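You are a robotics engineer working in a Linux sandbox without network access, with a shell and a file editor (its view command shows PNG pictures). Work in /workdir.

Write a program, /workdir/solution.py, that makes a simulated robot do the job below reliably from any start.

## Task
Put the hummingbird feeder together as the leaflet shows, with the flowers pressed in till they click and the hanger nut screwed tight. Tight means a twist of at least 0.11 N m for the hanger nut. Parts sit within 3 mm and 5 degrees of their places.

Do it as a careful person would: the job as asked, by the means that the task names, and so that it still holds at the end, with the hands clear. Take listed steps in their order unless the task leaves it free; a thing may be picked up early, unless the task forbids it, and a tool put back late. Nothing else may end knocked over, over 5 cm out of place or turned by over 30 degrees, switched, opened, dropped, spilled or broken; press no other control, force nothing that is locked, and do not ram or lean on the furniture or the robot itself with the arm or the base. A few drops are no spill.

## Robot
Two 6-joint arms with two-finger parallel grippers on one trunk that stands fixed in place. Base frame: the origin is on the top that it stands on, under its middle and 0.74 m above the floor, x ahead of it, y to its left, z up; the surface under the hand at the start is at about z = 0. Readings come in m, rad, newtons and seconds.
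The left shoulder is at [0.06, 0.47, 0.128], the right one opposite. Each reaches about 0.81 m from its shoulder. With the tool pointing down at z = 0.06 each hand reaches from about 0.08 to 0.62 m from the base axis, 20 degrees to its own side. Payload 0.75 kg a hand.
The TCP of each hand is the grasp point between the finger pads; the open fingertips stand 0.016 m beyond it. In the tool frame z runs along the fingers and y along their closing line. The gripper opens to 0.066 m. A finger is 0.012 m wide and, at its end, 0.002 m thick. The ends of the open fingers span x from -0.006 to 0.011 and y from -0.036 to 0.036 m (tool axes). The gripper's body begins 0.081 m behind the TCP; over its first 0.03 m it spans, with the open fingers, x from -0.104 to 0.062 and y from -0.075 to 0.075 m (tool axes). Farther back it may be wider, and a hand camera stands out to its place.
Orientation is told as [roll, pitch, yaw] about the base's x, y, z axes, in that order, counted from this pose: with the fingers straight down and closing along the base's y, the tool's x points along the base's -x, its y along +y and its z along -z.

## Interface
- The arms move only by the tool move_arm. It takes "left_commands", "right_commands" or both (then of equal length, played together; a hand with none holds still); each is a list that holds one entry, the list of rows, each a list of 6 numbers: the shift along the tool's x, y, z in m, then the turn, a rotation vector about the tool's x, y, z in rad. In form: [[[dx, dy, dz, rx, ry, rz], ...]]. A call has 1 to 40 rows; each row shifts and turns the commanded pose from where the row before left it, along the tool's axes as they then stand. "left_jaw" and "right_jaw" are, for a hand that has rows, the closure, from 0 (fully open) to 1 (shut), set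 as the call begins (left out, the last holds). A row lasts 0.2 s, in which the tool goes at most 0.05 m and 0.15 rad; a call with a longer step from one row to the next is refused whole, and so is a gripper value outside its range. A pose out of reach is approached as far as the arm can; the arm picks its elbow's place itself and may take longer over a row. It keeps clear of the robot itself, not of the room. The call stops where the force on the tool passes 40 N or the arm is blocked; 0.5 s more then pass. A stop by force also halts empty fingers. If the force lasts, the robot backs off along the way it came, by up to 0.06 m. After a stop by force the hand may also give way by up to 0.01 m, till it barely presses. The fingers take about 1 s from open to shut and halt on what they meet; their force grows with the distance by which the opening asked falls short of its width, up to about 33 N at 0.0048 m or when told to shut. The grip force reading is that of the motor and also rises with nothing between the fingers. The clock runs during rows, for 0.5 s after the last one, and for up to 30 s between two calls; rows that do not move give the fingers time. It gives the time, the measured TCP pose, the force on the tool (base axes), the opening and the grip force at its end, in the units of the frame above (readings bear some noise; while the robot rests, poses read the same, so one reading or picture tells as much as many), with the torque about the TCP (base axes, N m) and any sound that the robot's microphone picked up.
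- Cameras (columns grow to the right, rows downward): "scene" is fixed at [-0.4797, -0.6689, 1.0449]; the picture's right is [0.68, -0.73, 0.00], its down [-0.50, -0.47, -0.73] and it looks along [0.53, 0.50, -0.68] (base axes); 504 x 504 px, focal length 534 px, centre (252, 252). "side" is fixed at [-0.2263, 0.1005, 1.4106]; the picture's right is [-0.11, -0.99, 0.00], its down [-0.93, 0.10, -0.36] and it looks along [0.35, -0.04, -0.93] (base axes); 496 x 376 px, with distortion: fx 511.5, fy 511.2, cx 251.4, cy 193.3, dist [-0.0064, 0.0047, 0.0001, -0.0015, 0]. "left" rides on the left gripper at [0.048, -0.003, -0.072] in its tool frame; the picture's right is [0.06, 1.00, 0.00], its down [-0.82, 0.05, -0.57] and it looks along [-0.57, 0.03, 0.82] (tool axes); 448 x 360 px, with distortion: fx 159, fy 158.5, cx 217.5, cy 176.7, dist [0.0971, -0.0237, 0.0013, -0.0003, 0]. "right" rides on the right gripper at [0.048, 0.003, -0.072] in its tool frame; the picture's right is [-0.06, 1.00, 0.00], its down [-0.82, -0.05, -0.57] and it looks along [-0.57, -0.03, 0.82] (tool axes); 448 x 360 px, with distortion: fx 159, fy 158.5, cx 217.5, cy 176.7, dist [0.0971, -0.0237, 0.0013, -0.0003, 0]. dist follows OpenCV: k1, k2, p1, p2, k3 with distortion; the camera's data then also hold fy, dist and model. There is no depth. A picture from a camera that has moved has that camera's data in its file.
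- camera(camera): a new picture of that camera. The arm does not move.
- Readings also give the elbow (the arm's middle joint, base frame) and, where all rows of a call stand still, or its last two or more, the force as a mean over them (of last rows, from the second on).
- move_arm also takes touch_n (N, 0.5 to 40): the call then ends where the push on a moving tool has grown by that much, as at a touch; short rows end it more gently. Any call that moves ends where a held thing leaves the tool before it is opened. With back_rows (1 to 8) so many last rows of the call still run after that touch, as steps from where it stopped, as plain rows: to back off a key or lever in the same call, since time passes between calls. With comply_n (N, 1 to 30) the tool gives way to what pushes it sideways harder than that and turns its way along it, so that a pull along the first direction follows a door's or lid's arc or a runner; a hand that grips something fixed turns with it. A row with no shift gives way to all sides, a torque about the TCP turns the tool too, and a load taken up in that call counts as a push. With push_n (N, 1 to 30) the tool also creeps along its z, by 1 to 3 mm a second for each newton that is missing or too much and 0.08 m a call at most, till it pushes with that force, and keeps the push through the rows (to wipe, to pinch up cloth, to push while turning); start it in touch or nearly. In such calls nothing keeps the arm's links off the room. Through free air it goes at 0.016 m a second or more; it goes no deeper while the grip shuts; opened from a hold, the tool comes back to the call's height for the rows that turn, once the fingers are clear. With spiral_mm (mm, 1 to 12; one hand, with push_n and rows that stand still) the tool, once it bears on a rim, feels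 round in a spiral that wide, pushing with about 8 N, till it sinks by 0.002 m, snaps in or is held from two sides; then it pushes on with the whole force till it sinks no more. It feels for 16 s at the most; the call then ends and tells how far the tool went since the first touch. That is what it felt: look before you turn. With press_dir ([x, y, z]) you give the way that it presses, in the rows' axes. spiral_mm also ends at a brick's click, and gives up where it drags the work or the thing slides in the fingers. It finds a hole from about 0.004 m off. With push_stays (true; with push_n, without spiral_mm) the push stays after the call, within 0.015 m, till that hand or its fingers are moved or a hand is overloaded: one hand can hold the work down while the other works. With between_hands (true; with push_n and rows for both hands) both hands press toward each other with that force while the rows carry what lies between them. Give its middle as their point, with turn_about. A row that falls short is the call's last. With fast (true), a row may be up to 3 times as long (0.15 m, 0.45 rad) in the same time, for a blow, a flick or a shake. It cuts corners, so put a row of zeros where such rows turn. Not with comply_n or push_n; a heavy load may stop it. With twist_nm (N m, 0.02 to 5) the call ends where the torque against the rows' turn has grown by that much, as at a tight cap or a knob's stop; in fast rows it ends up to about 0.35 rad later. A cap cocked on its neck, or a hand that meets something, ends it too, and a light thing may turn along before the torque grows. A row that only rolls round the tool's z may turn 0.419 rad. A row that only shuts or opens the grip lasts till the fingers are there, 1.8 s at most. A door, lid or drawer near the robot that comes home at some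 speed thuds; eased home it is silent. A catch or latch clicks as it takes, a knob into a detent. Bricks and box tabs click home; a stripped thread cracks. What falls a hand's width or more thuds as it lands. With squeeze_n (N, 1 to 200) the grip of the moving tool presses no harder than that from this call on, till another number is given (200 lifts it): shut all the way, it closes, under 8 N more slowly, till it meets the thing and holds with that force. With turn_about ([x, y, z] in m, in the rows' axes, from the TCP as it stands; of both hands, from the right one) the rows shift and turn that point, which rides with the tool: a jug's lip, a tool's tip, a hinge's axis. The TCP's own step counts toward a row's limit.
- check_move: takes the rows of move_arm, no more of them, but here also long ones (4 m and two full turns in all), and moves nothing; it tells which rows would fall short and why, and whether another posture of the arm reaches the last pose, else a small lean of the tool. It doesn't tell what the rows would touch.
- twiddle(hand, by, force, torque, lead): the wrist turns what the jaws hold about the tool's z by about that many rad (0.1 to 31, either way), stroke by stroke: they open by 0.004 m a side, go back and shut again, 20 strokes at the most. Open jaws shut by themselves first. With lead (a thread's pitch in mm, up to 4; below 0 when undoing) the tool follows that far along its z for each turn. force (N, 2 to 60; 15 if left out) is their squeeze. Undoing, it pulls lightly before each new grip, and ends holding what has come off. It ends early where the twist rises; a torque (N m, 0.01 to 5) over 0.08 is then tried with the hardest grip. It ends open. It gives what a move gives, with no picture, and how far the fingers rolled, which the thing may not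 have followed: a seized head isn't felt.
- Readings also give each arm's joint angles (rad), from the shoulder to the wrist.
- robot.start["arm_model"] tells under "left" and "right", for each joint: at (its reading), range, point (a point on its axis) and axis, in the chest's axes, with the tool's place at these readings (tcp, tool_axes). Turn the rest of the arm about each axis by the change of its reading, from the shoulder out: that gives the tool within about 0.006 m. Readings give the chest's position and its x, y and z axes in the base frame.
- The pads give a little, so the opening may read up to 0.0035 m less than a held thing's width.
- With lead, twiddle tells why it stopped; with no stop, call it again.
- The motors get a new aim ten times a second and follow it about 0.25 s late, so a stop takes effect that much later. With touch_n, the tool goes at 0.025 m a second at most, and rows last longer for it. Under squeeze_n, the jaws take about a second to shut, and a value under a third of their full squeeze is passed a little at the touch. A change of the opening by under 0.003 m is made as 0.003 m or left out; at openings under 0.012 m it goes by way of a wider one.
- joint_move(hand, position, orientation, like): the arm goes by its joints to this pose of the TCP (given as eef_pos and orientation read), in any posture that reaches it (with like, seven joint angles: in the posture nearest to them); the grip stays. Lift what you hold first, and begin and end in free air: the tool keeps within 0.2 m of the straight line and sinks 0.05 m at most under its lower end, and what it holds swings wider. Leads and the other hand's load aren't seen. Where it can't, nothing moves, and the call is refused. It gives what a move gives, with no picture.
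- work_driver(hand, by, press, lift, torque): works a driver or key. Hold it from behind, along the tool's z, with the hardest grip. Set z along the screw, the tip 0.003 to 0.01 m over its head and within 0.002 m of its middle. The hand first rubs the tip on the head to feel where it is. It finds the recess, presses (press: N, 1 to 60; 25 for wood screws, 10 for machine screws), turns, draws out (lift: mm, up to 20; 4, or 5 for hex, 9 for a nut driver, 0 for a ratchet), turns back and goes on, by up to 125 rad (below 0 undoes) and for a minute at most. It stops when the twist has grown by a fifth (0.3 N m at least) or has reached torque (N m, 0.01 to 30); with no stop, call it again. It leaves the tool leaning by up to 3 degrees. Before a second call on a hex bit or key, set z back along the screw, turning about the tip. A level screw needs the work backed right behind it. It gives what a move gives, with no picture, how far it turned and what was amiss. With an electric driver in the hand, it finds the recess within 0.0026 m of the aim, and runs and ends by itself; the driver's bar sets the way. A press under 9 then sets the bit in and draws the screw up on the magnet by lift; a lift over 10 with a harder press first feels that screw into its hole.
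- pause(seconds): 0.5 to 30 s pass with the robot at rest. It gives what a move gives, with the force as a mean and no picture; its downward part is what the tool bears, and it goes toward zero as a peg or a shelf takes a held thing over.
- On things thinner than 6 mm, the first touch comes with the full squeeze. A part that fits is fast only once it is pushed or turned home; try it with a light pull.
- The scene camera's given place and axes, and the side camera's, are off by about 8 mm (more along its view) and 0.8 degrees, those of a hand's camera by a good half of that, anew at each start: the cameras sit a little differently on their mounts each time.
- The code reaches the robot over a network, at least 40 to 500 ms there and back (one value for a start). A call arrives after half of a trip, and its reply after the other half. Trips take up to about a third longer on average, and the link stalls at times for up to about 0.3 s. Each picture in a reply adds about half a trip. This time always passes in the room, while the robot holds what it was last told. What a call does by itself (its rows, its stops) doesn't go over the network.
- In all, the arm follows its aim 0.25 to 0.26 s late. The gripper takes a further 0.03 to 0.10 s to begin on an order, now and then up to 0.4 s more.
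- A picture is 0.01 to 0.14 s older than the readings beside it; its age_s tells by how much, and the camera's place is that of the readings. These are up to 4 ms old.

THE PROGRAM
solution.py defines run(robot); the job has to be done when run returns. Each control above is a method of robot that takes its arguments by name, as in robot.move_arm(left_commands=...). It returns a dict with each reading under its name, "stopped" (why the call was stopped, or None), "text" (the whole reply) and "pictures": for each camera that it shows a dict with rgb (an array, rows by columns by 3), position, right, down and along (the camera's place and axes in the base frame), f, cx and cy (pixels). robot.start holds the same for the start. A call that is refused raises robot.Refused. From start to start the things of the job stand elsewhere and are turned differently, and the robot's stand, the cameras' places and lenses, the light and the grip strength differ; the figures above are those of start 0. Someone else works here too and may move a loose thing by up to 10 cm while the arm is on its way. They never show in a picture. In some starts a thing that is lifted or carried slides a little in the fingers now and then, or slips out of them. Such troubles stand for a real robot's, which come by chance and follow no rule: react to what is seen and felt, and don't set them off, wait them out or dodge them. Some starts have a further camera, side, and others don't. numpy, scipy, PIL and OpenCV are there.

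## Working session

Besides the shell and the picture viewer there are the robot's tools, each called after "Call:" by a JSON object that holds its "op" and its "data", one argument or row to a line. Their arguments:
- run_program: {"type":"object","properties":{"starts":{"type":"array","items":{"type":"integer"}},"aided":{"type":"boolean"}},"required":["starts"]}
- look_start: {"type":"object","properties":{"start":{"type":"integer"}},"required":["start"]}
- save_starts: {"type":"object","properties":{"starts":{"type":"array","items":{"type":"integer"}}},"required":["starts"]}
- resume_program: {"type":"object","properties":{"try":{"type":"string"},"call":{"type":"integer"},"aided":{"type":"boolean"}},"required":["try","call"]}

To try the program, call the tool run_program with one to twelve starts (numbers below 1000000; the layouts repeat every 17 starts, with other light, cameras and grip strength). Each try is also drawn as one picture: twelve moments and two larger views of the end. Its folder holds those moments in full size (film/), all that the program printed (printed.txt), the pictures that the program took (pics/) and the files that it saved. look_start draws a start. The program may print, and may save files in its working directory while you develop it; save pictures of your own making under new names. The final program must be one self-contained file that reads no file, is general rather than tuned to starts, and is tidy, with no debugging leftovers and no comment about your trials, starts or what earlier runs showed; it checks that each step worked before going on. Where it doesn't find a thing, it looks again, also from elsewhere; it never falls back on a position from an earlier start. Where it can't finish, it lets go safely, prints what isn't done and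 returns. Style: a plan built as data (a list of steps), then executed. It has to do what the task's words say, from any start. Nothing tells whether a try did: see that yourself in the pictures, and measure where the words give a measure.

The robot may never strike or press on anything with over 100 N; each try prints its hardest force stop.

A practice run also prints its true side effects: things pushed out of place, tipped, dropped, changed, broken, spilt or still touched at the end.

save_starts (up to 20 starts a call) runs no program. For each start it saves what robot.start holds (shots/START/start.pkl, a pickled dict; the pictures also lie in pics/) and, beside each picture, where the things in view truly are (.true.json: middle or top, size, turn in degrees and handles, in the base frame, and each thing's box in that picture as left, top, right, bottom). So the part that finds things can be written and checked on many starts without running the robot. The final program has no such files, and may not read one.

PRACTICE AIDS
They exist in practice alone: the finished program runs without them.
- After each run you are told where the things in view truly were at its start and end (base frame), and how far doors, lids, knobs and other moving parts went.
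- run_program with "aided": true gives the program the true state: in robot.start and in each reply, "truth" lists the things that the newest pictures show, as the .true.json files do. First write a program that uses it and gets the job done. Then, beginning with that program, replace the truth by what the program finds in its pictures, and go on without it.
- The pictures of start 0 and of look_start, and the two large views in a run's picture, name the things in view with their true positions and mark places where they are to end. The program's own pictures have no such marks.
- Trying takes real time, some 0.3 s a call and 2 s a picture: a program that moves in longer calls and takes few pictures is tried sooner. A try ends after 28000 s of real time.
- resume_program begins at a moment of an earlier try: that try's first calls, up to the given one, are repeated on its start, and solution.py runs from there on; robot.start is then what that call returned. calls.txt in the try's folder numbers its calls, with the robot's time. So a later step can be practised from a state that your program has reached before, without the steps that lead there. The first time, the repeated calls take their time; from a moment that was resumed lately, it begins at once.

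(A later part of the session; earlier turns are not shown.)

```bash
cd /workdir/dev; cat src/50_world.py
```

```text
# ---------------------------------------------------------------- what is where

PART_KINDS = ['basin', 'cover', 'shade', 'stopper', 'moat', 'tube', 'nut'] + ['flower'] * 5
PAD = np.array([0.004, 0, 0.011])
STATES = 2 * 24 + 6 * len(PART_KINDS)
JOINT_PLAY = 0.0008


class Rig:
    """An arm as it truly stands: offsets and play of its joints, and how its camera and its base are seated."""

    def __init__(self, hand, start, first):
        self.hand, self.index = hand, np.arange(first, first + 24)
        self.shoulder = np.round(np.add(start['arm_model'][hand]['point'][1], start['chest position']), 3)
        self.offset, self.play, self.seat, self.base = np.zeros(6), np.zeros(6), pose(), pose(self.shoulder)
        self.lens = Lens(start['pictures'][hand])
        self.q, self.opening = read_joints(start, hand), start[hand + '_grip_width']
        self.mounts, self.shunned = [], []
        self.note_mount(read_tool(start, hand), told_pose(start['pictures'][hand]))

    def note_mount(self, tool, camera):
        self.mounts.append(inv(tool) @ camera)
        mounts = np.array(self.mounts)
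        self.mount = pose(np.median(pos(mounts), 0), Rotation.from_matrix(rot(mounts)).mean().as_matrix())

    def shun(self, weight=1.0):
        """Notes that a try in the present posture came to nothing."""
        self.shunned.append((self.q.copy(), weight))

    def distaste(self, q):
        bumps = (weight * np.exp(-(((q - bad) * JOINT_LEVERS) ** 2).sum(-1) / 0.15 ** 2) for bad, weight in self.shunned)
        return sum(bumps, np.zeros(q.shape[:-1]))

    def effort(self, q):
        """What counts against a posture: that it is far off, and that it was tried in vain."""
        return 0.5 * np.sqrt(np.linalg.norm((q - self.q) * JOINT_LEVERS, axis=-1)) + self.distaste(q)

    def read(self, tool):
        self.q = solve_joints(self.shoulder, tool, self.q)

    def chain(self, q):
        points, axes, T = linkage(np.zeros(3), q + self.offset)
        return apply(self.base, points), axes @ rot(self.base).T, self.base @ T

    def joints_for(self, T, like=None):
        """The joint readings at which the tool truly has these poses."""
        return solve_joints(np.zeros(3), inv(self.base) @ T, None if like is None else like + self.offset) - self.offset

    def world(self):
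        return self.chain(self.q + self.play)[2]

    def eye(self):
        return self.seat @ self.mount

    def camera(self):
        return self.world() @ self.eye()

    def range_to(self, place):
        return np.linalg.norm(place - pos(self.camera()))

    def jacobian(self, camera=False):
        points, axes, T = self.chain(self.q + self.play)
        J, joints = np.zeros((6, STATES)), twists(axes, points)
        J[:, self.index] = np.c_[joints, joints, nudges(T, pos(T @ self.seat)) * camera, nudges(pose(), pos(self.base))]
        return J

    def correct(self, x):
        self.offset, self.play = self.offset + x[:6], self.play + x[6:12]
        self.seat, self.base = nudged(self.seat, x[12:18]), nudged(self.base, x[18:])


class Thing:
    """A part. Its pose is relative to its holder: the table (None), a Rig, or the Thing that it is fitted to."""

    def __init__(self, kind, first):
        self.kind, self.shape, self.index = kind, SHAPES[kind], np.arange(first, first + 6)
        self.holder = self.local = self.match = None
        self.sightings = self.misses = self.tries = 0
        self.done, self.guesses, self.judged_from, self.upset = False, [], np.inf, kind in ('flower', 'nut')

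    @property
    def known(self):
        return self.local is not None

    @property
    def sure(self):
        return self.known and not self.misses

    @property
    def big(self):
        return self.shape.radius > 0.05

    def forget(self):
        self.local, self.judged_from = None, np.inf

    def frame(self):
        return pose() if self.holder is None else self.holder.world()

    def world(self):
        return self.frame() @ self.local

    def rides(self, other):
        return self.holder is other or isinstance(self.holder, Thing) and self.holder.rides(other)

    def with_riders(self, world):
        return [thing for thing in world.known() if thing is self or thing.rides(self)]

    def covered(self, world):
        """The height up to which other parts are stacked on this one."""
        return max((pos(t.local)[2] + t.shape.height + 0.003 for t in world.known() if t.holder is self), default=0.0)

    def place(self):
        return apply(self.world(), self.shape.middle)

    def floor(self):
        return apply(self.world(), self.shape.hull)[:, 2].min()

    def jacobian(self):
        J = np.zeros((6, STATES)) if self.holder is None else self.holder.jacobian()
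        J[:, self.index] = nudges(self.frame(), pos(self.world()))
        return J

    def correct(self, x):
        if self.known:
            self.local = nudged(self.local, x)

    def slack(self):
        """Covariance of a small move that may have happened unseen."""
        if self.holder is None:
            return table_spread(self.shape, rot(self.local), 0.03 if self.misses and self.kind == 'basin' else 0.003, 0.12)
        if isinstance(self.holder, Rig):
            return pivoted(spread([2 * MM, 1 * MM, 2 * MM], [0.03, 0.08, 0.03]), pos(self.local) - PAD)
        return spread([0.4 * MM, 0.4 * MM, 2 * MM], [0.01, 0.01, 0.1]) if not self.done else spread(0.2 * MM, [0.002, 0.002, 0.1])


def table_spread(shape, R, shift, spin):
    """Covariance for a part that rests on the table."""
    level = R[2, 2] > 0.98
    lean = 0.001 if level and shape.radius > 0.02 else 0.015 if level else 0.04
    return spread([shift, shift, 0.15 * MM if level else 0.6 * MM], [lean, lean, spin])


class World:
    """A Kalman filter over both arms' errors and all parts' poses."""

    def __init__(self, start):
        self.rigs = {hand: Rig(hand, start, 24 * k) for k, hand in enumerate(HANDS)}
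        self.things = [Thing(kind, 48 + 6 * k) for k, kind in enumerate(PART_KINDS)]
        self.fixtures, self.hints = {}, {kind: [] for kind in SHAPES}
        rig = np.r_[[0.025, 0.015, 0.015, 0.065, 0.04, 0.04], [JOINT_PLAY] * 6, [0.0045] * 3, [0.008] * 3,
                    [0.009, 0.004, 0.003], [0.006] * 3]
        self.P = np.diag(np.r_[rig, rig, np.zeros(STATES - 48)] ** 2)

    def all_of(self, kind):
        return [thing for thing in self.things if thing.kind == kind]

    def __getitem__(self, kind):
        return self.all_of(kind)[0]

    def known(self):
        return [thing for thing in self.things if thing.known]

    def reset(self, index, covariance):
        self.P[index], self.P[:, index] = 0, 0
        self.P[np.ix_(index, index)] = covariance

    def loosen(self, thing, covariance):
        self.P[np.ix_(thing.index, thing.index)] += covariance

    def put(self, thing, holder, T, covariance):
        """Gives a part a new holder and a new pose in the base frame."""
        thing.holder, thing.misses, thing.guesses = holder, 0, []
        thing.local = inv(thing.frame()) @ T
        self.reset(thing.index, covariance)

    def lose(self, thing, guesses):
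        """Takes a part for lost under where it was; guesses are holders and poses on them where it may have landed."""
        T = thing.shape.resting(thing.place(), turn(2, azimuth(thing.world()[:3, 0])))
        self.put(thing, None, T, table_spread(thing.shape, rot(T), 0.004, 0.1))
        thing.misses, thing.guesses, thing.upset = 1, guesses, True

    def release(self, thing):
        """Takes a part for lying loose where it is."""
        thing.local, thing.holder = thing.world(), None
        self.reset(thing.index, spread(2 * MM, 0.05))

    def relative(self, rig, thing):
        """A part's pose in a hand camera's frame, and how it changes with the filter's states."""
        camera, T = rig.camera(), thing.world()
        J = thing.jacobian() - rig.jacobian(camera=True)
        return inv(camera) @ T, np.r_[rot(camera).T @ (J[:3] + np.cross(J[3:].T, pos(T)).T), rot(camera).T @ J[3:]]

    def surprise(self, J, match):
        """How unlikely a match is by the filter's lights, as a squared number of deviations."""
        S = J @ self.P @ J.T + match.blur()
        x = S @ np.linalg.solve(match.H @ S + np.eye(6), match.g)
        return x @ np.linalg.solve(S, x) + (x - match.x) @ match.H @ (x - match.x)

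    def update(self, J, H, g, blur):
        PJ = self.P @ J.T
        mix = np.linalg.inv(H @ (J @ PJ + blur) + np.eye(6))
        x = PJ @ mix @ g
        self.P -= PJ @ mix @ H @ PJ.T
        self.P = (self.P + self.P.T) / 2
        for item in list(self.rigs.values()) + self.things:
            item.correct(x[item.index])

    def in_front(self, rig, but=None):
        """The other parts, as seen from a hand's camera."""
        back = inv(rig.camera())
        return [(thing.shape, back @ thing.world()) for thing in self.things if (thing.sure or thing.holder is rig) and thing is not but]

    def observe(self, rig, data):
        """Takes in a hand camera's picture: follows the known parts, then looks for the others."""
        rig.read(told_pose(data) @ inv(rig.mount))
        rig.play = np.zeros(6)
        self.reset(rig.index[6:12], np.eye(6) * JOINT_PLAY ** 2)
        picture = Picture(data['rgb'], rig.lens, rig.camera())
        for thing in self.things:
            thing.match = None
            if thing.holder is rig:
                sliding = 2 * MM if thing.shape.radius > 0.024 else 0.7 * MM
                self.loosen(thing, spread(UP * sliding, 0, rot(rig.world()).T))
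        for thing in sorted(self.known(), key=lambda t: (t.misses, -min(t.sightings, 3))):
            self.follow(rig, picture, thing)
            if thing.match and rig.range_to(thing.place()) < 0.75 * thing.judged_from:
                self.recheck(rig, picture, thing)
        self.discover(rig, picture)
        return picture

    def follow(self, rig, picture, thing):
        guess, J = self.relative(rig, thing)
        centre = apply(guess, thing.shape.middle)
        far = np.linalg.norm(centre)
        if centre[2] < 0.35 * far - thing.shape.size or far > 0.33 + 7 * thing.shape.radius:
            return
        basin, others = self['basin'], self.in_front(rig, thing)
        loose = [thing, basin] if thing.big and thing.holder is basin and basin.match is None else [thing]
        prior = J @ self.P @ J.T + sum(J[:, part.index] @ part.slack() @ J[:, part.index].T for part in loose)
        shape = SHINY_NUT if thing.kind == 'nut' and thing.holder is not None else thing.shape
        match = Match(picture, shape, guess, prior, others).fit()
        may_spin = thing.shape.five and not isinstance(thing.holder, Thing) and abs(axis_of(thing.world())[2]) > 0.9
        if may_spin and match.support > 0.4 and match.spin_support < 0.5:
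            spin = match.spin()
            better = Match(picture, thing.shape, guess @ pose(R=turn(2, spin)), prior, others).fit()
            if better.spin_support > max(match.spin_support + 0.2, 0.5) and better.spun.sum() > 13:
                match, thing.local = better, thing.local @ pose(R=turn(2, spin))
                self.loosen(thing, spread(0, [0, 0, 0.2], rot(thing.local)))
        if match.support < 0.55:
            thing.misses += match.support < 0.4 and match.view > 0.6 and match.count > 14
            return
        if match.view < 0.25 and match.count < 40:
            return
        if self.surprise(J, match) > 20:
            unmoved = Match(picture, shape, match.guess, J @ self.P @ J.T + match.blur(), others).fit()
            if match.support > unmoved.support + 0.12:
                for part in loose:
                    self.loosen(part, 4 * part.slack())
            else:
                match = unmoved
        self.accept(thing, match, J)
        loose[-1].misses = 0

    def accept(self, thing, match, J):
        doubt = max(1, self.surprise(J, match) / 8)
        self.update(J, match.H / doubt, match.g / doubt, match.blur() * doubt)
        thing.match, thing.misses = match, 0
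        thing.sightings += 1

    def identify(self, rig, picture, thing, place, floor, others):
        """Tries the ways in which a part can lie on a level floor about a place; gives the best match.
        Its less usual ways need more proof from afar, and unless it is easily upset or has fallen."""
        camera, shape, proof = rig.camera(), thing.shape, max(rig.range_to(place) / 0.15, 1) * (1 if thing.upset else 4)
        axes, matches = np.kron(np.eye(2), rot(camera).T), []

        def attempt(rest, yaw, about, shift, spin):
            R = turn(2, yaw) @ shape.rests[rest]
            prior = axes @ table_spread(shape, R, shift, spin) @ axes.T + spread(1.5 * MM, 0.015)
            match = Match(picture, shape, inv(camera) @ shape.resting(about, R, floor), prior + self.doubt(rig, place), others).fit()
            match.merit = match.judged() * (1, 0.94, 0.92, 0.78)[rest] ** proof
            matches.append(match)
            return match

        lying = [rest for rest, R in enumerate(shape.rests) if abs(R[2, 2]) < 0.98]
        for rest, R in enumerate(shape.rests):
            if rest in lying:
                tried = [attempt(rest, yaw, place, 0.3 * shape.radius, 0.3) for yaw in np.arange(8) * np.pi / 4]
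                for match in sorted(tried, key=lambda match: -match.merit)[:2]:
                    T = camera @ match.pose
                    attempt(lying[0], azimuth(axis_of(T)), apply(T, shape.middle), 0.15 * shape.radius, 0.2)
                continue
            first = attempt(rest, 0, place, 0.3 * shape.radius, 0.05)
            if shape.five and first.support > 0.25:
                T = camera @ first.pose
                yaw = azimuth((rot(T) @ turn(2, first.spin()))[:, 0]) - azimuth(R[:, 0])
                attempt(rest, yaw, apply(T, shape.middle), 0.1 * shape.radius, 0.1).merit *= 1.1
            if max(match.merit for match in matches) > 0.8:
                break
        return max(matches, key=lambda match: match.merit)

    def doubt(self, rig, place):
        """Covariance that the arm's errors give to the table under a place, in the camera's frame."""
        camera, J = rig.camera(), rig.jacobian(camera=True)
        J = np.r_[J[:3] + np.cross(J[3:].T, place).T, J[3:]] * np.array([0, 0, 1, 1, 1, 0])[:, None]
        J = np.kron(np.eye(2), rot(camera).T) @ J
        return J @ self.P @ J.T

    def adopt(self, rig, thing, match):
        """Takes a match for a part that lies loose, whatever was known of it before."""
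        if thing.kind == 'basin' and thing.known:
            match.renumber(inv(rig.camera()) @ thing.world())
        T = rig.camera() @ match.guess
        self.put(thing, None, T, table_spread(thing.shape, rot(T), 0.1, 0.5))
        thing.sightings, thing.judged_from = 0, rig.range_to(thing.place())
        self.accept(thing, match, self.relative(rig, thing)[1])

    def recheck(self, rig, picture, thing):
        """Judges anew how a loose part lies."""
        if thing.holder is not None or thing.kind == 'basin':
            return
        match = self.identify(rig, picture, thing, thing.place(), thing.floor(), self.in_front(rig, thing))
        if match.merit < 0.5:
            return
        thing.judged_from = rig.range_to(thing.place())
        if thing.match is None or (angle_between(axis_of(match.pose), axis_of(thing.match.pose)) > 0.2
                                   and match.merit > thing.match.judged() + 0.08 * (thing.kind == 'nut')):
            self.adopt(rig, thing, match)

    def try_guesses(self, rig, picture, thing):
        """Looks for a lost part at the places on the feeder where it may have landed."""
        camera, others, found = rig.camera(), self.in_front(rig, thing), []
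        for holder, local in thing.guesses:
            prior = spread([2 * MM, 2 * MM, 3 * MM], [0.08, 0.08, 0.3], rot(camera).T)
            match = Match(picture, thing.shape, inv(camera) @ holder.world() @ local, prior, others).fit()
            if thing.shape.five and match.support > 0.3:
                match = Match(picture, thing.shape, match.pose @ pose(R=turn(2, match.spin())), prior, others).fit()
            found.append((match.judged(), holder, match))
        merit, holder, match = max(found, key=lambda item: item[0])
        if merit > 0.55:
            self.put(thing, holder, camera @ match.guess, spread([2 * MM, 2 * MM, 4 * MM], [0.1, 0.1, 0.3]))
            self.accept(thing, match, self.relative(rig, thing)[1])

    def discover(self, rig, picture):
        """Looks for parts that are unknown or were missed among the patches of colour that nothing explains."""
        for thing in self.things:
            if not thing.sure and thing.guesses:
                self.try_guesses(rig, picture, thing)
        for kind in dict.fromkeys(thing.kind for thing in self.things if not thing.sure and thing.holder is None):
            shape = SHAPES[kind]
            for place, floor in self.patches(rig, picture, shape):
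                wanted = [thing for thing in self.all_of(kind) if not thing.sure and thing.holder is None]
                if not wanted or any(np.linalg.norm(t.place() - place) < 0.7 * shape.radius for t in self.all_of(kind) if t.sure):
                    continue
                thing = min(wanted, key=lambda t: np.linalg.norm(t.place() - place) if t.known else 0.04)
                match = self.identify(rig, picture, thing, place, floor, self.in_front(rig))
                self.hints[kind] = [hint for hint in self.hints[kind] if np.linalg.norm(hint - place) > 0.03]
                if match.merit > 0.55:
                    self.adopt(rig, thing, match)
                elif match.merit > 0.2:
                    self.hints[kind].append(place)

    def floors(self, shape):
        """The levels on which a part may lie, from the top down, each with a test of whether a place is over it."""
        cover = self['cover']
        if cover.known and shape.radius < 0.025 and cover.holder is self['basin']:
            centre = apply(cover.world(), UP * PLATE)
            yield centre[2], lambda place: np.linalg.norm((place - centre)[:2]) < cover.shape.radius
        yield 0.0, on_table

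    def patches(self, rig, picture, shape):
        """Places and floors under unexplained patches of a shape's colour and of about its size."""
        camera, lens = rig.camera(), rig.lens
        mask = ((picture.maps[shape.colour] > 0.4) & (picture.blocked == 0)).astype(np.uint8)
        for other, at in self.in_front(rig):
            if other.colour == shape.colour or any({other.colour, shape.colour} <= alike for alike in (PALE, GOLDEN)):
                blank(mask, lens, apply(at, other.hull[other.hull[:, 2] < 0.1]))
            if other.height > 0.1:
                blank(mask, lens, apply(at, np.concatenate([5 * MM * COMPASS + UP * z for z in np.arange(0.02, 0.21, 0.02)])))
        for name, fixture in self.fixtures.items():
            if name == 'leaflet' or shape.colour in PALE:
                blank(mask, lens, apply(inv(camera), fixture.outline()))
        mask = cv2.morphologyEx(cv2.morphologyEx(mask, cv2.MORPH_CLOSE, disc(3)), cv2.MORPH_OPEN, disc(3))
        _, labels, stats, centres = cv2.connectedComponentsWithStats(mask)
        places = []
        for label in 1 + np.argsort(-stats[1:, 4])[:25]:
            area, level = stats[label, 4], min(shape.middle[2], 0.02) if shape.five else shape.middle[2]
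            for floor, over in self.floors(shape):
                place = at_height(camera, lens.rays(centres[label]), floor + level)
                if over(place):
                    break
            if area < 25 or not over(place) or rig.range_to(place) > 0.35 + 6 * shape.radius:
                continue
            hull = apply(inv(camera), shape.hull[shape.hull[:, 2] < 0.1] + place - UP * level)
            expected = cv2.contourArea(cv2.convexHull(np.float32(lens.project(hull))))
            if 0.25 * expected < area < 1.8 * expected and picture.toned(shape.colour, labels == label):
                places.append((place, floor))
        return places[:7]


def blank(mask, lens, points):
    """Clears what the hull of some points in the camera's frame covers of a mask."""
    points = points[points[:, 2] > 0.2 * np.linalg.norm(points, axis=1)]
    if len(points) > 2:
        hull = cv2.convexHull(np.int32(np.round(lens.project(points))))
        cv2.fillConvexPoly(mask, hull, 0)
        cv2.polylines(mask, [hull], True, 0, 3)
```

```bash
cd /workdir/dev; cat src/85_job.py
```

```text
# ---------------------------------------------------------------- handling the parts

SPOTS = level_grid([-0.004] * 2, [0.0042] * 2, 0.0005).reshape(-1, 3)
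WRIST_TURN = 2.8
CLOSE = 0.28  # the range from which a camera can judge how a part lies
TIP, EYE_FOOT = UP * TIP_Z, NUT_BODY[-1][1] * MM
TIGHT = 0.33  # N m at the wrist: the twist asked for, the wrist's own friction and a margin


def next_peck(misses):
    """The offset at which a hole is likeliest to be hit, after misses at some others."""
    def catch(spots):
        return np.exp(-(cdist(SPOTS[:, :2], spots[:, :2]) / 0.0015) ** 2)

    chance = np.exp(-(np.linalg.norm(SPOTS, axis=1) / 0.0024) ** 2) * (1 - 0.85 * catch(misses)).prod(1)
    return SPOTS[(chance @ catch(SPOTS)).argmax()]


class Job:
    """The two arms at work on the feeder."""

    def __init__(self, robot):
        self.robot, self.world = robot, World(robot.start)
        self.arms = {hand: Arm(robot, self.world, hand) for hand in HANDS}
        self.turned = 0.0  # how far the nut has been screwed on

    def other(self, arm):
        return next(a for a in self.arms.values() if a is not arm)

    def park(self, arm):
        if np.abs(arm.q - PARKED * mirror(arm.hand)).max() > 0.1:
            arm.travel(PARKED * mirror(arm.hand))

    # Looking

    def look_round(self):
        """Finds the parts, the leaflet and the rack, and learns the arms' errors on the way."""
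        world, shots = self.world, []
        for arm in self.arms.values():
            world.observe(arm.rig, self.robot.start['pictures'][arm.hand])
            arm.line(shifted(arm.tool, np.array([-0.03, 0, max(0.28 - pos(arm.tool)[2], 0.01)])), 0.03)
        for arm in self.arms.values():
            self.park(arm)
        for arm in self.arms.values():
            for q in survey_joints(arm.rig):
                arm.steer(between(arm.q, q, 0.06))
                shots.append((arm.rig, arm.snap()))
                world.observe(*shots[-1])
            arm.steer(between(arm.q, PARKED * mirror(arm.hand), 0.06))
        review(world, shots)
        if forget_drawings(world):
            review(world, shots)
        for arm in self.arms.values():
            arm.take(arm.reply)

    def views(self, point, far, count):
        """Looks at a point from several sides, one after another."""
        world, taken = self.world, []
        options = [(arm, q) for arm in self.arms.values() for q in view_joints(Space(world, arm.rig, parked=True), point, far)]
        for _ in range(min(count, len(options))):
            def cost(option):
                arm, q = option
                way = unit(pos(arm.rig.chain(q)[2] @ arm.rig.eye()) - point)
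                alike = max((way @ seen for seen in taken), default=0)
                return np.linalg.norm((q - arm.q) * JOINT_LEVERS) + 4 * max(alike - 0.5, 0)

            arm, q = min(options, key=cost)
            self.look_from(arm, q)
            taken.append(unit(pos(arm.rig.camera()) - point))
            yield arm

    def look_from(self, arm, q):
        self.park(self.other(arm))
        arm.travel(q)
        arm.look()

    def search(self, thing):
        """Looks for a part, one view after another: where it was last, at patches of its colour, all over the table."""
        world, visited = self.world, []
        last = [thing.place()] if thing.known else []
        arms = sorted(self.arms.values(), key=lambda arm: sum(np.linalg.norm(arm.rig.shoulder - place) for place in last))
        lookouts = [(arm, q) for arm in arms for q in survey_joints(arm.rig)]
        while lookouts:
            places = [place for place in last + world.hints[thing.kind][::-1]
                      if all(np.linalg.norm(place - seen) > 0.05 for seen in visited)]
            if places and len(visited) < 5:
                visited.append(places[0])
                yield from self.views(places[0], 0.24, 2 + (len(visited) == 1))
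                continue
            arm, q = lookouts.pop(0)
            if Space(world, arm.rig, parked=True).clearance(q, arm.balls()) > 0.015:
                self.look_from(arm, q)
                yield arm

    def find(self, thing):
        if not thing.sure and not any(thing.sure for _ in self.search(thing)):
            raise Setback(f"the {thing.kind} isn't to be seen")

    def study(self, thing):
        """Judges from close by how a loose part lies; true if that came off."""
        for arm in self.views(thing.place(), 0.2, 2):
            self.world.recheck(arm.rig, arm.picture, thing)
            if thing.judged_from < CLOSE:
                return True
        return False

    # Taking and letting go

    def approach(self, thing, seat):
        """Brings a hand before a part and looks at it; gives the arm, its grasp and the seat that it serves, if any."""
        if any(arm.load for arm in self.arms.values()):
            raise Setback('a hand is still full')
        target, seen_by, blind = seat, None, 0
        for _ in range(8):
            if not thing.sure:
                self.find(thing)
                target, seen_by = seat, None
            _, hand, T = best_pick(self.world, thing, seat)
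            if hand:
                target = seat
            elif target is not seat:
                _, hand, T = best_pick(self.world, thing, target)
            if not hand and thing.holder is None and thing.kind != 'basin':
                if thing.judged_from > CLOSE and self.study(thing):
                    continue
                target = best_stopover(self.world, thing, seat)
                _, hand, T = best_pick(self.world, thing, target)
            if not hand:
                break
            arm = self.arms[hand]
            if arm is seen_by and arm.near(backed(T), 0.02, 0.25):
                return arm, T, target
            self.park(self.other(arm))
            opening = widest_opening(Space(self.world, arm.rig, [thing]), thing.kind, T)
            arm.travel(arm.rig.joints_for(backed(T)), jaw=1 - opening / FULL_OPENING)
            picture = arm.look()
            if thing.kind != 'basin':
                self.world.recheck(arm.rig, picture, thing)
                blind += thing.match is None
                thing.misses = int(thing.match is None and blind < 3)
                if thing.misses:
                    arm.rig.shun()
            seen_by = arm
        if thing.holder is None and thing.kind != 'basin' and thing.judged_from > CLOSE:
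            thing.forget()
        self.start_afresh()
        raise Setback(f"the {thing.kind} can't be got at")

    def grip(self, thing, seat):
        """Closes a hand on a part; gives the arm and the seat to go to."""
        arm, T, target = self.approach(thing, seat)
        arm.open(widest_opening(Space(self.world, arm.rig, [thing]), thing.kind, T))
        arm.line(backed(T, 0.015))
        arm.settle(backed(T, 0.015), 2 * MM, PAD, tries=6)
        arm.line(T, 0.006)
        arm.settle(T, 1.2 * MM, PAD, tries=4)
        arm.shut()
        if not arm.filled(thing.kind):
            self.let_go(arm, thing)
            arm.look()
            raise Setback(f"the {thing.kind} wasn't gripped")
        local = inv(arm.tool) @ thing.world()
        local = shifted(local, -apply(local, UP * FITS[thing.kind].grip) * [0, 1, 0])
        jolt = spread([1.5 * MM, 1.5 * MM, 0.8 * MM], [0.02, 0.02, 0.15], rot(arm.tool).T)
        self.world.put(thing, arm.rig, arm.tool @ local, pivoted(jolt, pos(local) - PAD))
        return arm, target

    def check_hold(self, arm, thing):
        """Sees how a part sits in the fingers."""
        arm.look()
        if not arm.filled(thing.kind):
            raise Setback(f'the {thing.kind} slipped out of the fingers')

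    def lift(self, arm, thing):
        """Raises a part off what it lies on, or off the rod, unless it hangs free."""
        low = Space(self.world, arm.rig).room(arm.tool, arm.balls()) < 0.022
        height = max(LIFT * low, (ROD_TOP + 0.015 - thing.floor()) * on_rod(self.world, thing))
        if height > 0:
            arm.line(shifted(arm.tool, UP * height), 0.01)
        self.check_hold(arm, thing)

    def let_go(self, arm, thing):
        arm.open(opening_for(thing.kind))
        arm.line(backed(arm.tool), 0.012)

    def put_down(self, arm, thing, frame):
        """Lowers a part on to the table and leaves it there."""
        T = frame @ inv(thing.local)
        arm.line(shifted(T, UP * 0.008), 0.008)
        arm.settle(shifted(T, UP * 0.008), MM, PAD)
        arm.line(shifted(T, -UP * 0.003), 0.003, free=False)
        R = thing.shape.settled(rot(frame))
        self.world.put(thing, None, thing.shape.resting(thing.place(), R), table_spread(thing.shape, R, 0.003, 0.1))
        self.let_go(arm, thing)
        self.world.recheck(arm.rig, arm.look(), thing)

    # Carrying

    def best_frame(self, arm, thing, seat):
        """The best of a seat's frames for the part as it is held."""
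        tools = seat.frames @ inv(thing.local)
        merit = seat.rate(Space(self.world, arm.rig, [thing]), thing.kind, tools, margin=0.3)
        merit -= seat.costs + arm.rig.effort(arm.rig.joints_for(shifted(tools, UP * seat.rise)))
        if thing.kind == 'cover' and seat.final:
            merit[np.arange(len(merit)) % (len(SPINS) // 5) > 0] -= 2.5
        if not np.isfinite(merit).any():
            raise Setback(f"the {thing.kind} can't be put in its place as it is held")
        return seat.frames[merit.argmax()]

    def sight(self, arm, thing, above):
        """Looks at the feeder past the part in the hand, from as near a pose of the tool as will do; true if it is seen."""
        rig, basin = arm.rig, self.world['basin']
        hidden = 1 - np.uint8(arm.picture.blocked)
        blank(hidden, rig.lens, apply(inv(rig.eye()) @ thing.local, thing.shape.hull))
        shifts = np.array([far * heading(spin) + UP * up for far in (0.03, 0.06, 0.1, 0.15, 0.2, 0.25)
                           for spin in SPINS[::2] for up in (-0.08, -0.04, 0.01, 0.06)])
        tools = shifted(above, shifts)
        uv = rig.lens.project(apply(inv(tools @ rig.eye()) @ basin.world(), basin.shape.hull[basin.shape.hull[:, 2] < 0.03][::3]))
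        share = (rig.lens.inside(uv, 12) * sample(hidden, uv)).mean(1)
        q = rig.joints_for(tools)
        merit = np.minimum(share, 0.8) - 2 * np.linalg.norm(shifts, axis=1) - 0.5 * rig.distaste(q)
        merit[~in_range(q, 0.05) | (Space(self.world, rig).clearance(q, arm.balls()) < 0.02)] = -np.inf
        if np.isfinite(merit).any():
            arm.travel(q[merit.argmax()])
        self.check_hold(arm, thing)
        seen = any(part.match for part in basin.with_riders(self.world) if part.big)
        if not seen:
            rig.shun()
        return seen

    def carry(self, arm, thing, seat):
        """Brings a part over its seat, after a look at the feeder; gives the part's pose in the seat."""
        sighted, there = not seat.final, False
        for _ in range(7):
            frame = self.best_frame(arm, thing, seat_of(self.world, thing.kind) if seat.final else seat)
            above = shifted(frame, UP * seat.rise) @ inv(thing.local)
            if not sighted:
                sighted = self.sight(arm, thing, above)
            elif there and arm.near(above, 0.012, 0.15):
                return frame
            else:
                arm.travel(arm.rig.joints_for(above))
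                self.check_hold(arm, thing)
                there = True
        raise Setback(f"the {thing.kind} doesn't come over its place")

    def move_feeder(self, shift):
        """Lifts the feeder a little by its rod, and shifts or turns it."""
        basin = self.world['basin']
        arm, _ = self.grip(basin, shift)
        start = basin.world()
        motions = shift.motions(pos(start), easing(max(np.linalg.norm(shift.by) / 0.008, abs(shift.spin) / 0.07)))
        lifted = shifted(arm.tool, UP * shift.rise)
        arm.line(lifted, 0.004)
        arm.steer(arm.rig.joints_for(motions @ lifted))
        self.check_hold(arm, basin)
        self.put_down(arm, basin, basin.shape.resting(basin.place(), rot(squared(basin))))

    def bring(self, thing):
        """Brings a part over its seat on the feeder, if need be by way of the table; gives the arm."""
        for _ in range(7):
            self.find(thing)
            self.find(self.world['basin'])
            shift = best_shift(self.world, thing, EASY if thing.kind == 'flower' else 0)
            if shift:
                self.move_feeder(shift)
                continue
            arm, seat = self.grip(thing, seat_of(self.world, thing.kind))
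            self.lift(arm, thing)
            seat = seat or spare_seat(self.world, thing)
            frame = self.carry(arm, thing, seat)
            if seat.final:
                return arm
            self.put_down(arm, thing, frame)
        raise Setback(f"the {thing.kind} doesn't get to the feeder")

    # Fitting

    def over_seat(self, thing, tool=None):
        """Where the mouth of a held part is, now or in a pose of the tool, from where it will be in the seat under it."""
        mouth, T = UP * FITS[thing.kind].mouth, thing.world() if tool is None else tool @ thing.local
        return apply(T, mouth) - apply(seat_under(self.world, thing), mouth)

    def tool_over_seat(self, thing, offset):
        return shifted(seat_under(self.world, thing), offset) @ inv(thing.local)

    def peck(self, arm, thing, offset, depth):
        """Lowers a part gently through some offset from its seat to a depth under that; gives where it caught, if it did."""
        level = self.tool_over_seat(thing, offset)
        arm.line(shifted(level, UP * 0.006), 0.006)
        touch = arm.sink(level, apply(thing.local, UP * FITS[thing.kind].mouth), depth)
        if not arm.filled(thing.kind):
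            raise Setback(f'the {thing.kind} slipped out of the fingers')
        return None if touch is None else self.over_seat(thing, touch)

    def enter(self, arm, thing, rim):
        """Feels a part past a rim at some height over its seat: it pecks here and there, and looks again now and then."""
        misses, depth = np.zeros((0, 3)), min(0.006, rim - 0.003)
        for count in range(1, 13):
            level = max(misses[:, 2].max(), rim - 0.0025) if len(misses) else rim
            miss = self.peck(arm, thing, next_peck(misses) + UP * level, depth)
            if miss is None or self.over_seat(thing)[2] < 0.0035 or 'snap' in arm.sounds:
                return
            misses = np.r_[misses, [miss]]
            if count % 3 == 0:
                arm.line(shifted(arm.tool, UP * 0.008), 0.006)
                before = self.over_seat(thing)
                self.check_hold(arm, thing)
                misses += self.over_seat(thing) - before
                if tilt_of(thing.world()) > 12 * DEG:
                    break
        raise Setback(f"the {thing.kind} doesn't go in")

    def descend(self, arm, thing):
        """Takes a part down into its seat, a little at a time so that it can't press hard on the way."""
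        def height():
            return self.over_seat(thing)[2]

        arm.sounds = ''
        for rim in [rim for rim in rims(thing.kind) if rim < height() + 0.004] + [0.0]:
            for stop in np.arange(rim + 0.009, height() - 0.008, 0.02)[::-1]:
                arm.line(self.tool_over_seat(thing, UP * stop), 0.008, free=False)
                if height() > stop + 0.007:
                    self.enter(arm, thing, height())
            if rim:
                self.enter(arm, thing, rim)
        arm.sink(self.tool_over_seat(thing, 0), apply(thing.local, UP * FITS[thing.kind].mouth), 0.001)

    def leave(self, arm, thing, holder):
        """Leaves a part in its seat, and looks at it there."""
        seat = seat_under(self.world, thing)
        if thing.done:
            self.world.put(thing, holder, seat, spread(0.3 * MM, [0.004, 0.004, 0.1]))
        else:
            T = pose(np.r_[pos(seat)[:2], pos(thing.world())[2]], rot(squared(thing)))
            self.world.put(thing, holder, T, spread([0.8 * MM, 0.8 * MM, 2.5 * MM], [0.02, 0.02, 0.05]))
        self.let_go(arm, thing)
        arm.look()

    def stack(self, kind):
        """Slides a part down the rod."""
        thing = self.world[kind]
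        arm = self.bring(thing)
        self.descend(arm, thing)
        self.leave(arm, thing, self.world['basin'])
        thing.done = seated(thing)

    def push_home(self, arm, point, forces):
        """Presses ever harder till there is a click."""
        q, at = arm.q.copy(), apply(arm.tool, point)
        for force in forces:
            if 'snap' in arm.sounds or not arm.press(force, point, q) or np.linalg.norm((apply(arm.tool, point) - at)[:2]) > 0.004:
                break
        arm.press(0, point)
        return 'snap' in arm.sounds

    def poke(self, flower):
        """Presses a flower that sits loose in its hole with the shut fingertips."""
        arm, T, _ = self.approach(flower, Seat(spun(flower.world()), 0.027))
        tip = min(FINGER_ENDS, key=lambda end: apply(T, end)[2])
        T = pose(apply(flower.world(), UP * flower.shape.height) - rot(T) @ tip, rot(T))
        arm.shut()
        arm.sounds = ''
        arm.line(shifted(T, UP * 0.006))
        arm.settle(shifted(T, UP * 0.006), MM, tip)
        arm.line(shifted(T, -UP * 0.004), 0.003, free=False)
        flower.done = self.push_home(arm, tip, (7, 12, 17, 22, 28))
        arm.line(backed(shifted(T, UP * 0.008)))
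        arm.look()

    def plant(self):
        """Presses one more flower into the cover."""
        world, cover = self.world, self.world['cover']
        flower = min((t for t in world.all_of('flower') if not t.done),
                     key=lambda t: 0.3 * t.tries + (np.linalg.norm(t.place() - cover.place()) + (not t.sure) * 0.2 if t.known else 0.9))
        flower.tries += 1
        if flower.sure and seated(flower):
            return self.poke(flower)
        if flower.holder is cover:
            world.release(flower)
        arm = self.bring(flower)
        self.descend(arm, flower)
        if self.over_seat(flower)[2] > 0.005 and 'snap' not in arm.sounds:
            raise Setback("the flower isn't in its hole")
        flower.done = self.push_home(arm, pos(flower.local), (7, 12, 17))
        self.leave(arm, flower, cover)

    def make_room(self):
        """Moves the feeder to where a hand can turn the nut from straight above."""
        self.find(self.world['basin'])
        shift = best_shift(self.world, self.world['nut'], EASY)
        if shift:
            self.move_feeder(shift)

    def sound(self, arm, nut):
        """Touches the rod's tip with the nut's face, beside the bore, and takes the nut's height in the hand from that."""
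        rim = FITS['nut'].plug
        if self.peck(arm, nut, arm.tool[:3, 1] * 0.0065 + UP * (rim + 0.002), 0.008) is None:
            raise Setback("the rod's tip isn't where it was seen")
        nut.local = inv(arm.tool) @ shifted(nut.world(), UP * (rim - self.over_seat(nut)[2]))
        arm.line(shifted(arm.tool, UP * 0.006), 0.006)

    def take_eye(self, arm, nut):
        """Takes the nut by its eye, with the fingertips just over its body; the shutting fingers turn the eye square."""
        for aside in (0, np.pi / 2, np.pi / 4):
            arm.open(opening_for('nut'))
            arm.roll((arm.aim[5] + aside + WRIST_TURN) % np.pi - WRIST_TURN - arm.aim[5])
            arm.look()
            R = swing(axis_of(arm.tool), -UP) @ rot(arm.tool)
            arm.settle(pose(apply(nut.world(), UP * (EYE_FOOT + 0.002)) - R @ TIP, R), MM, TIP, tries=6)
            arm.shut()
            if 0.001 < arm.rig.opening < 0.01:
                return
        raise Setback("the nut's eye wasn't gripped")

    def stroke(self, arm, nut):
        """Turns the nut as far as the wrist goes; true once it is tight. For its last turns the fingertips press on it
        hard, which closes up the stack, keeps the feeder from turning along and tells the nut's height."""
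        self.take_eye(arm, nut)
        seating, tight = self.turned * PITCH / (2 * np.pi) > FITS['nut'].seat - NUT_HOME - 0.0006, False
        q = arm.q.copy()
        if not all(arm.press(force, TIP, q) for force in ((12, 24) if seating else (4,))):
            raise Setback('the push on the nut was stopped')
        while arm.aim[5] < WRIST_TURN - 0.01 and not tight:
            step = min(0.08 if seating else 1.6, WRIST_TURN - arm.aim[5])
            tight = arm.roll(step) > TIGHT and seating and arm.roll(0) > TIGHT
            self.turned += step
            nut.local = shifted(nut.local, -UP * np.clip(pos(nut.local)[2] - NUT_HOME, 0, step * PITCH / (2 * np.pi)))
        height = apply(inv(nut.frame()) @ arm.tool, TIP)[2] - EYE_FOOT
        arm.press(0, TIP)
        if tight and height > NUT_HOME + 0.004:
            raise Setback('the nut jams above its seat')
        return tight

    def screw(self):
        """Sets the nut on the rod and screws it tight."""
        world, nut = self.world, self.world['nut']
        if nut.holder is None:
            arm = self.bring(nut)
            self.sound(arm, nut)
            self.descend(arm, nut)
            arm.press(0, PAD)
            world.put(nut, world['basin'], seat_under(world, nut), spread([0.3 * MM, 0.3 * MM, 0.5 * MM], 0.005))
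            self.turned = 0.0
        else:
            arm, T, _ = self.approach(nut, seat_of(world, 'nut'))
            arm.line(shifted(T, UP * 0.015), 0.008)
        nut.done = any(self.stroke(arm, nut) for _ in range(24))
        self.let_go(arm, nut)
        arm.look()

    # Setbacks and checks

    def start_afresh(self):
        for arm in self.arms.values():
            arm.rig.shunned.clear()

    def recover(self):
        """Frees the hands after a setback: a part still held is set down, one that has slipped is taken for lost."""
        for arm in self.arms.values():
            thing = arm.load
            arm.rig.shun(1.4)
            if thing and not arm.filled(thing.kind):
                self.world.lose(thing, landings(self.world, thing))
            elif thing and thing.kind == 'basin':
                self.put_down(arm, thing, thing.shape.resting(thing.place(), rot(squared(thing))))
            elif thing:
                self.lift(arm, thing)
                self.put_down(arm, thing, self.carry(arm, thing, spare_seat(self.world, thing)))
            if Space(self.world, arm.rig).clearance(arm.q, arm.balls()) < 0.01 or thing and thing.misses:
                arm.open(min(max(arm.rig.opening + 0.012, opening_for(thing.kind) if thing else 0), FULL_OPENING))
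                arm.line(backed(arm.tool))

    def inspect(self):
        """Looks at the finished feeder from two sides, and takes the hands away."""
        list(self.views(self.world['basin'].place(), 0.26, 2))
        self.clear_hands()

    def clear_hands(self):
        for arm in self.arms.values():
            self.park(arm)

    def planted(self):
        return sum(flower.done for flower in self.world.all_of('flower'))
```

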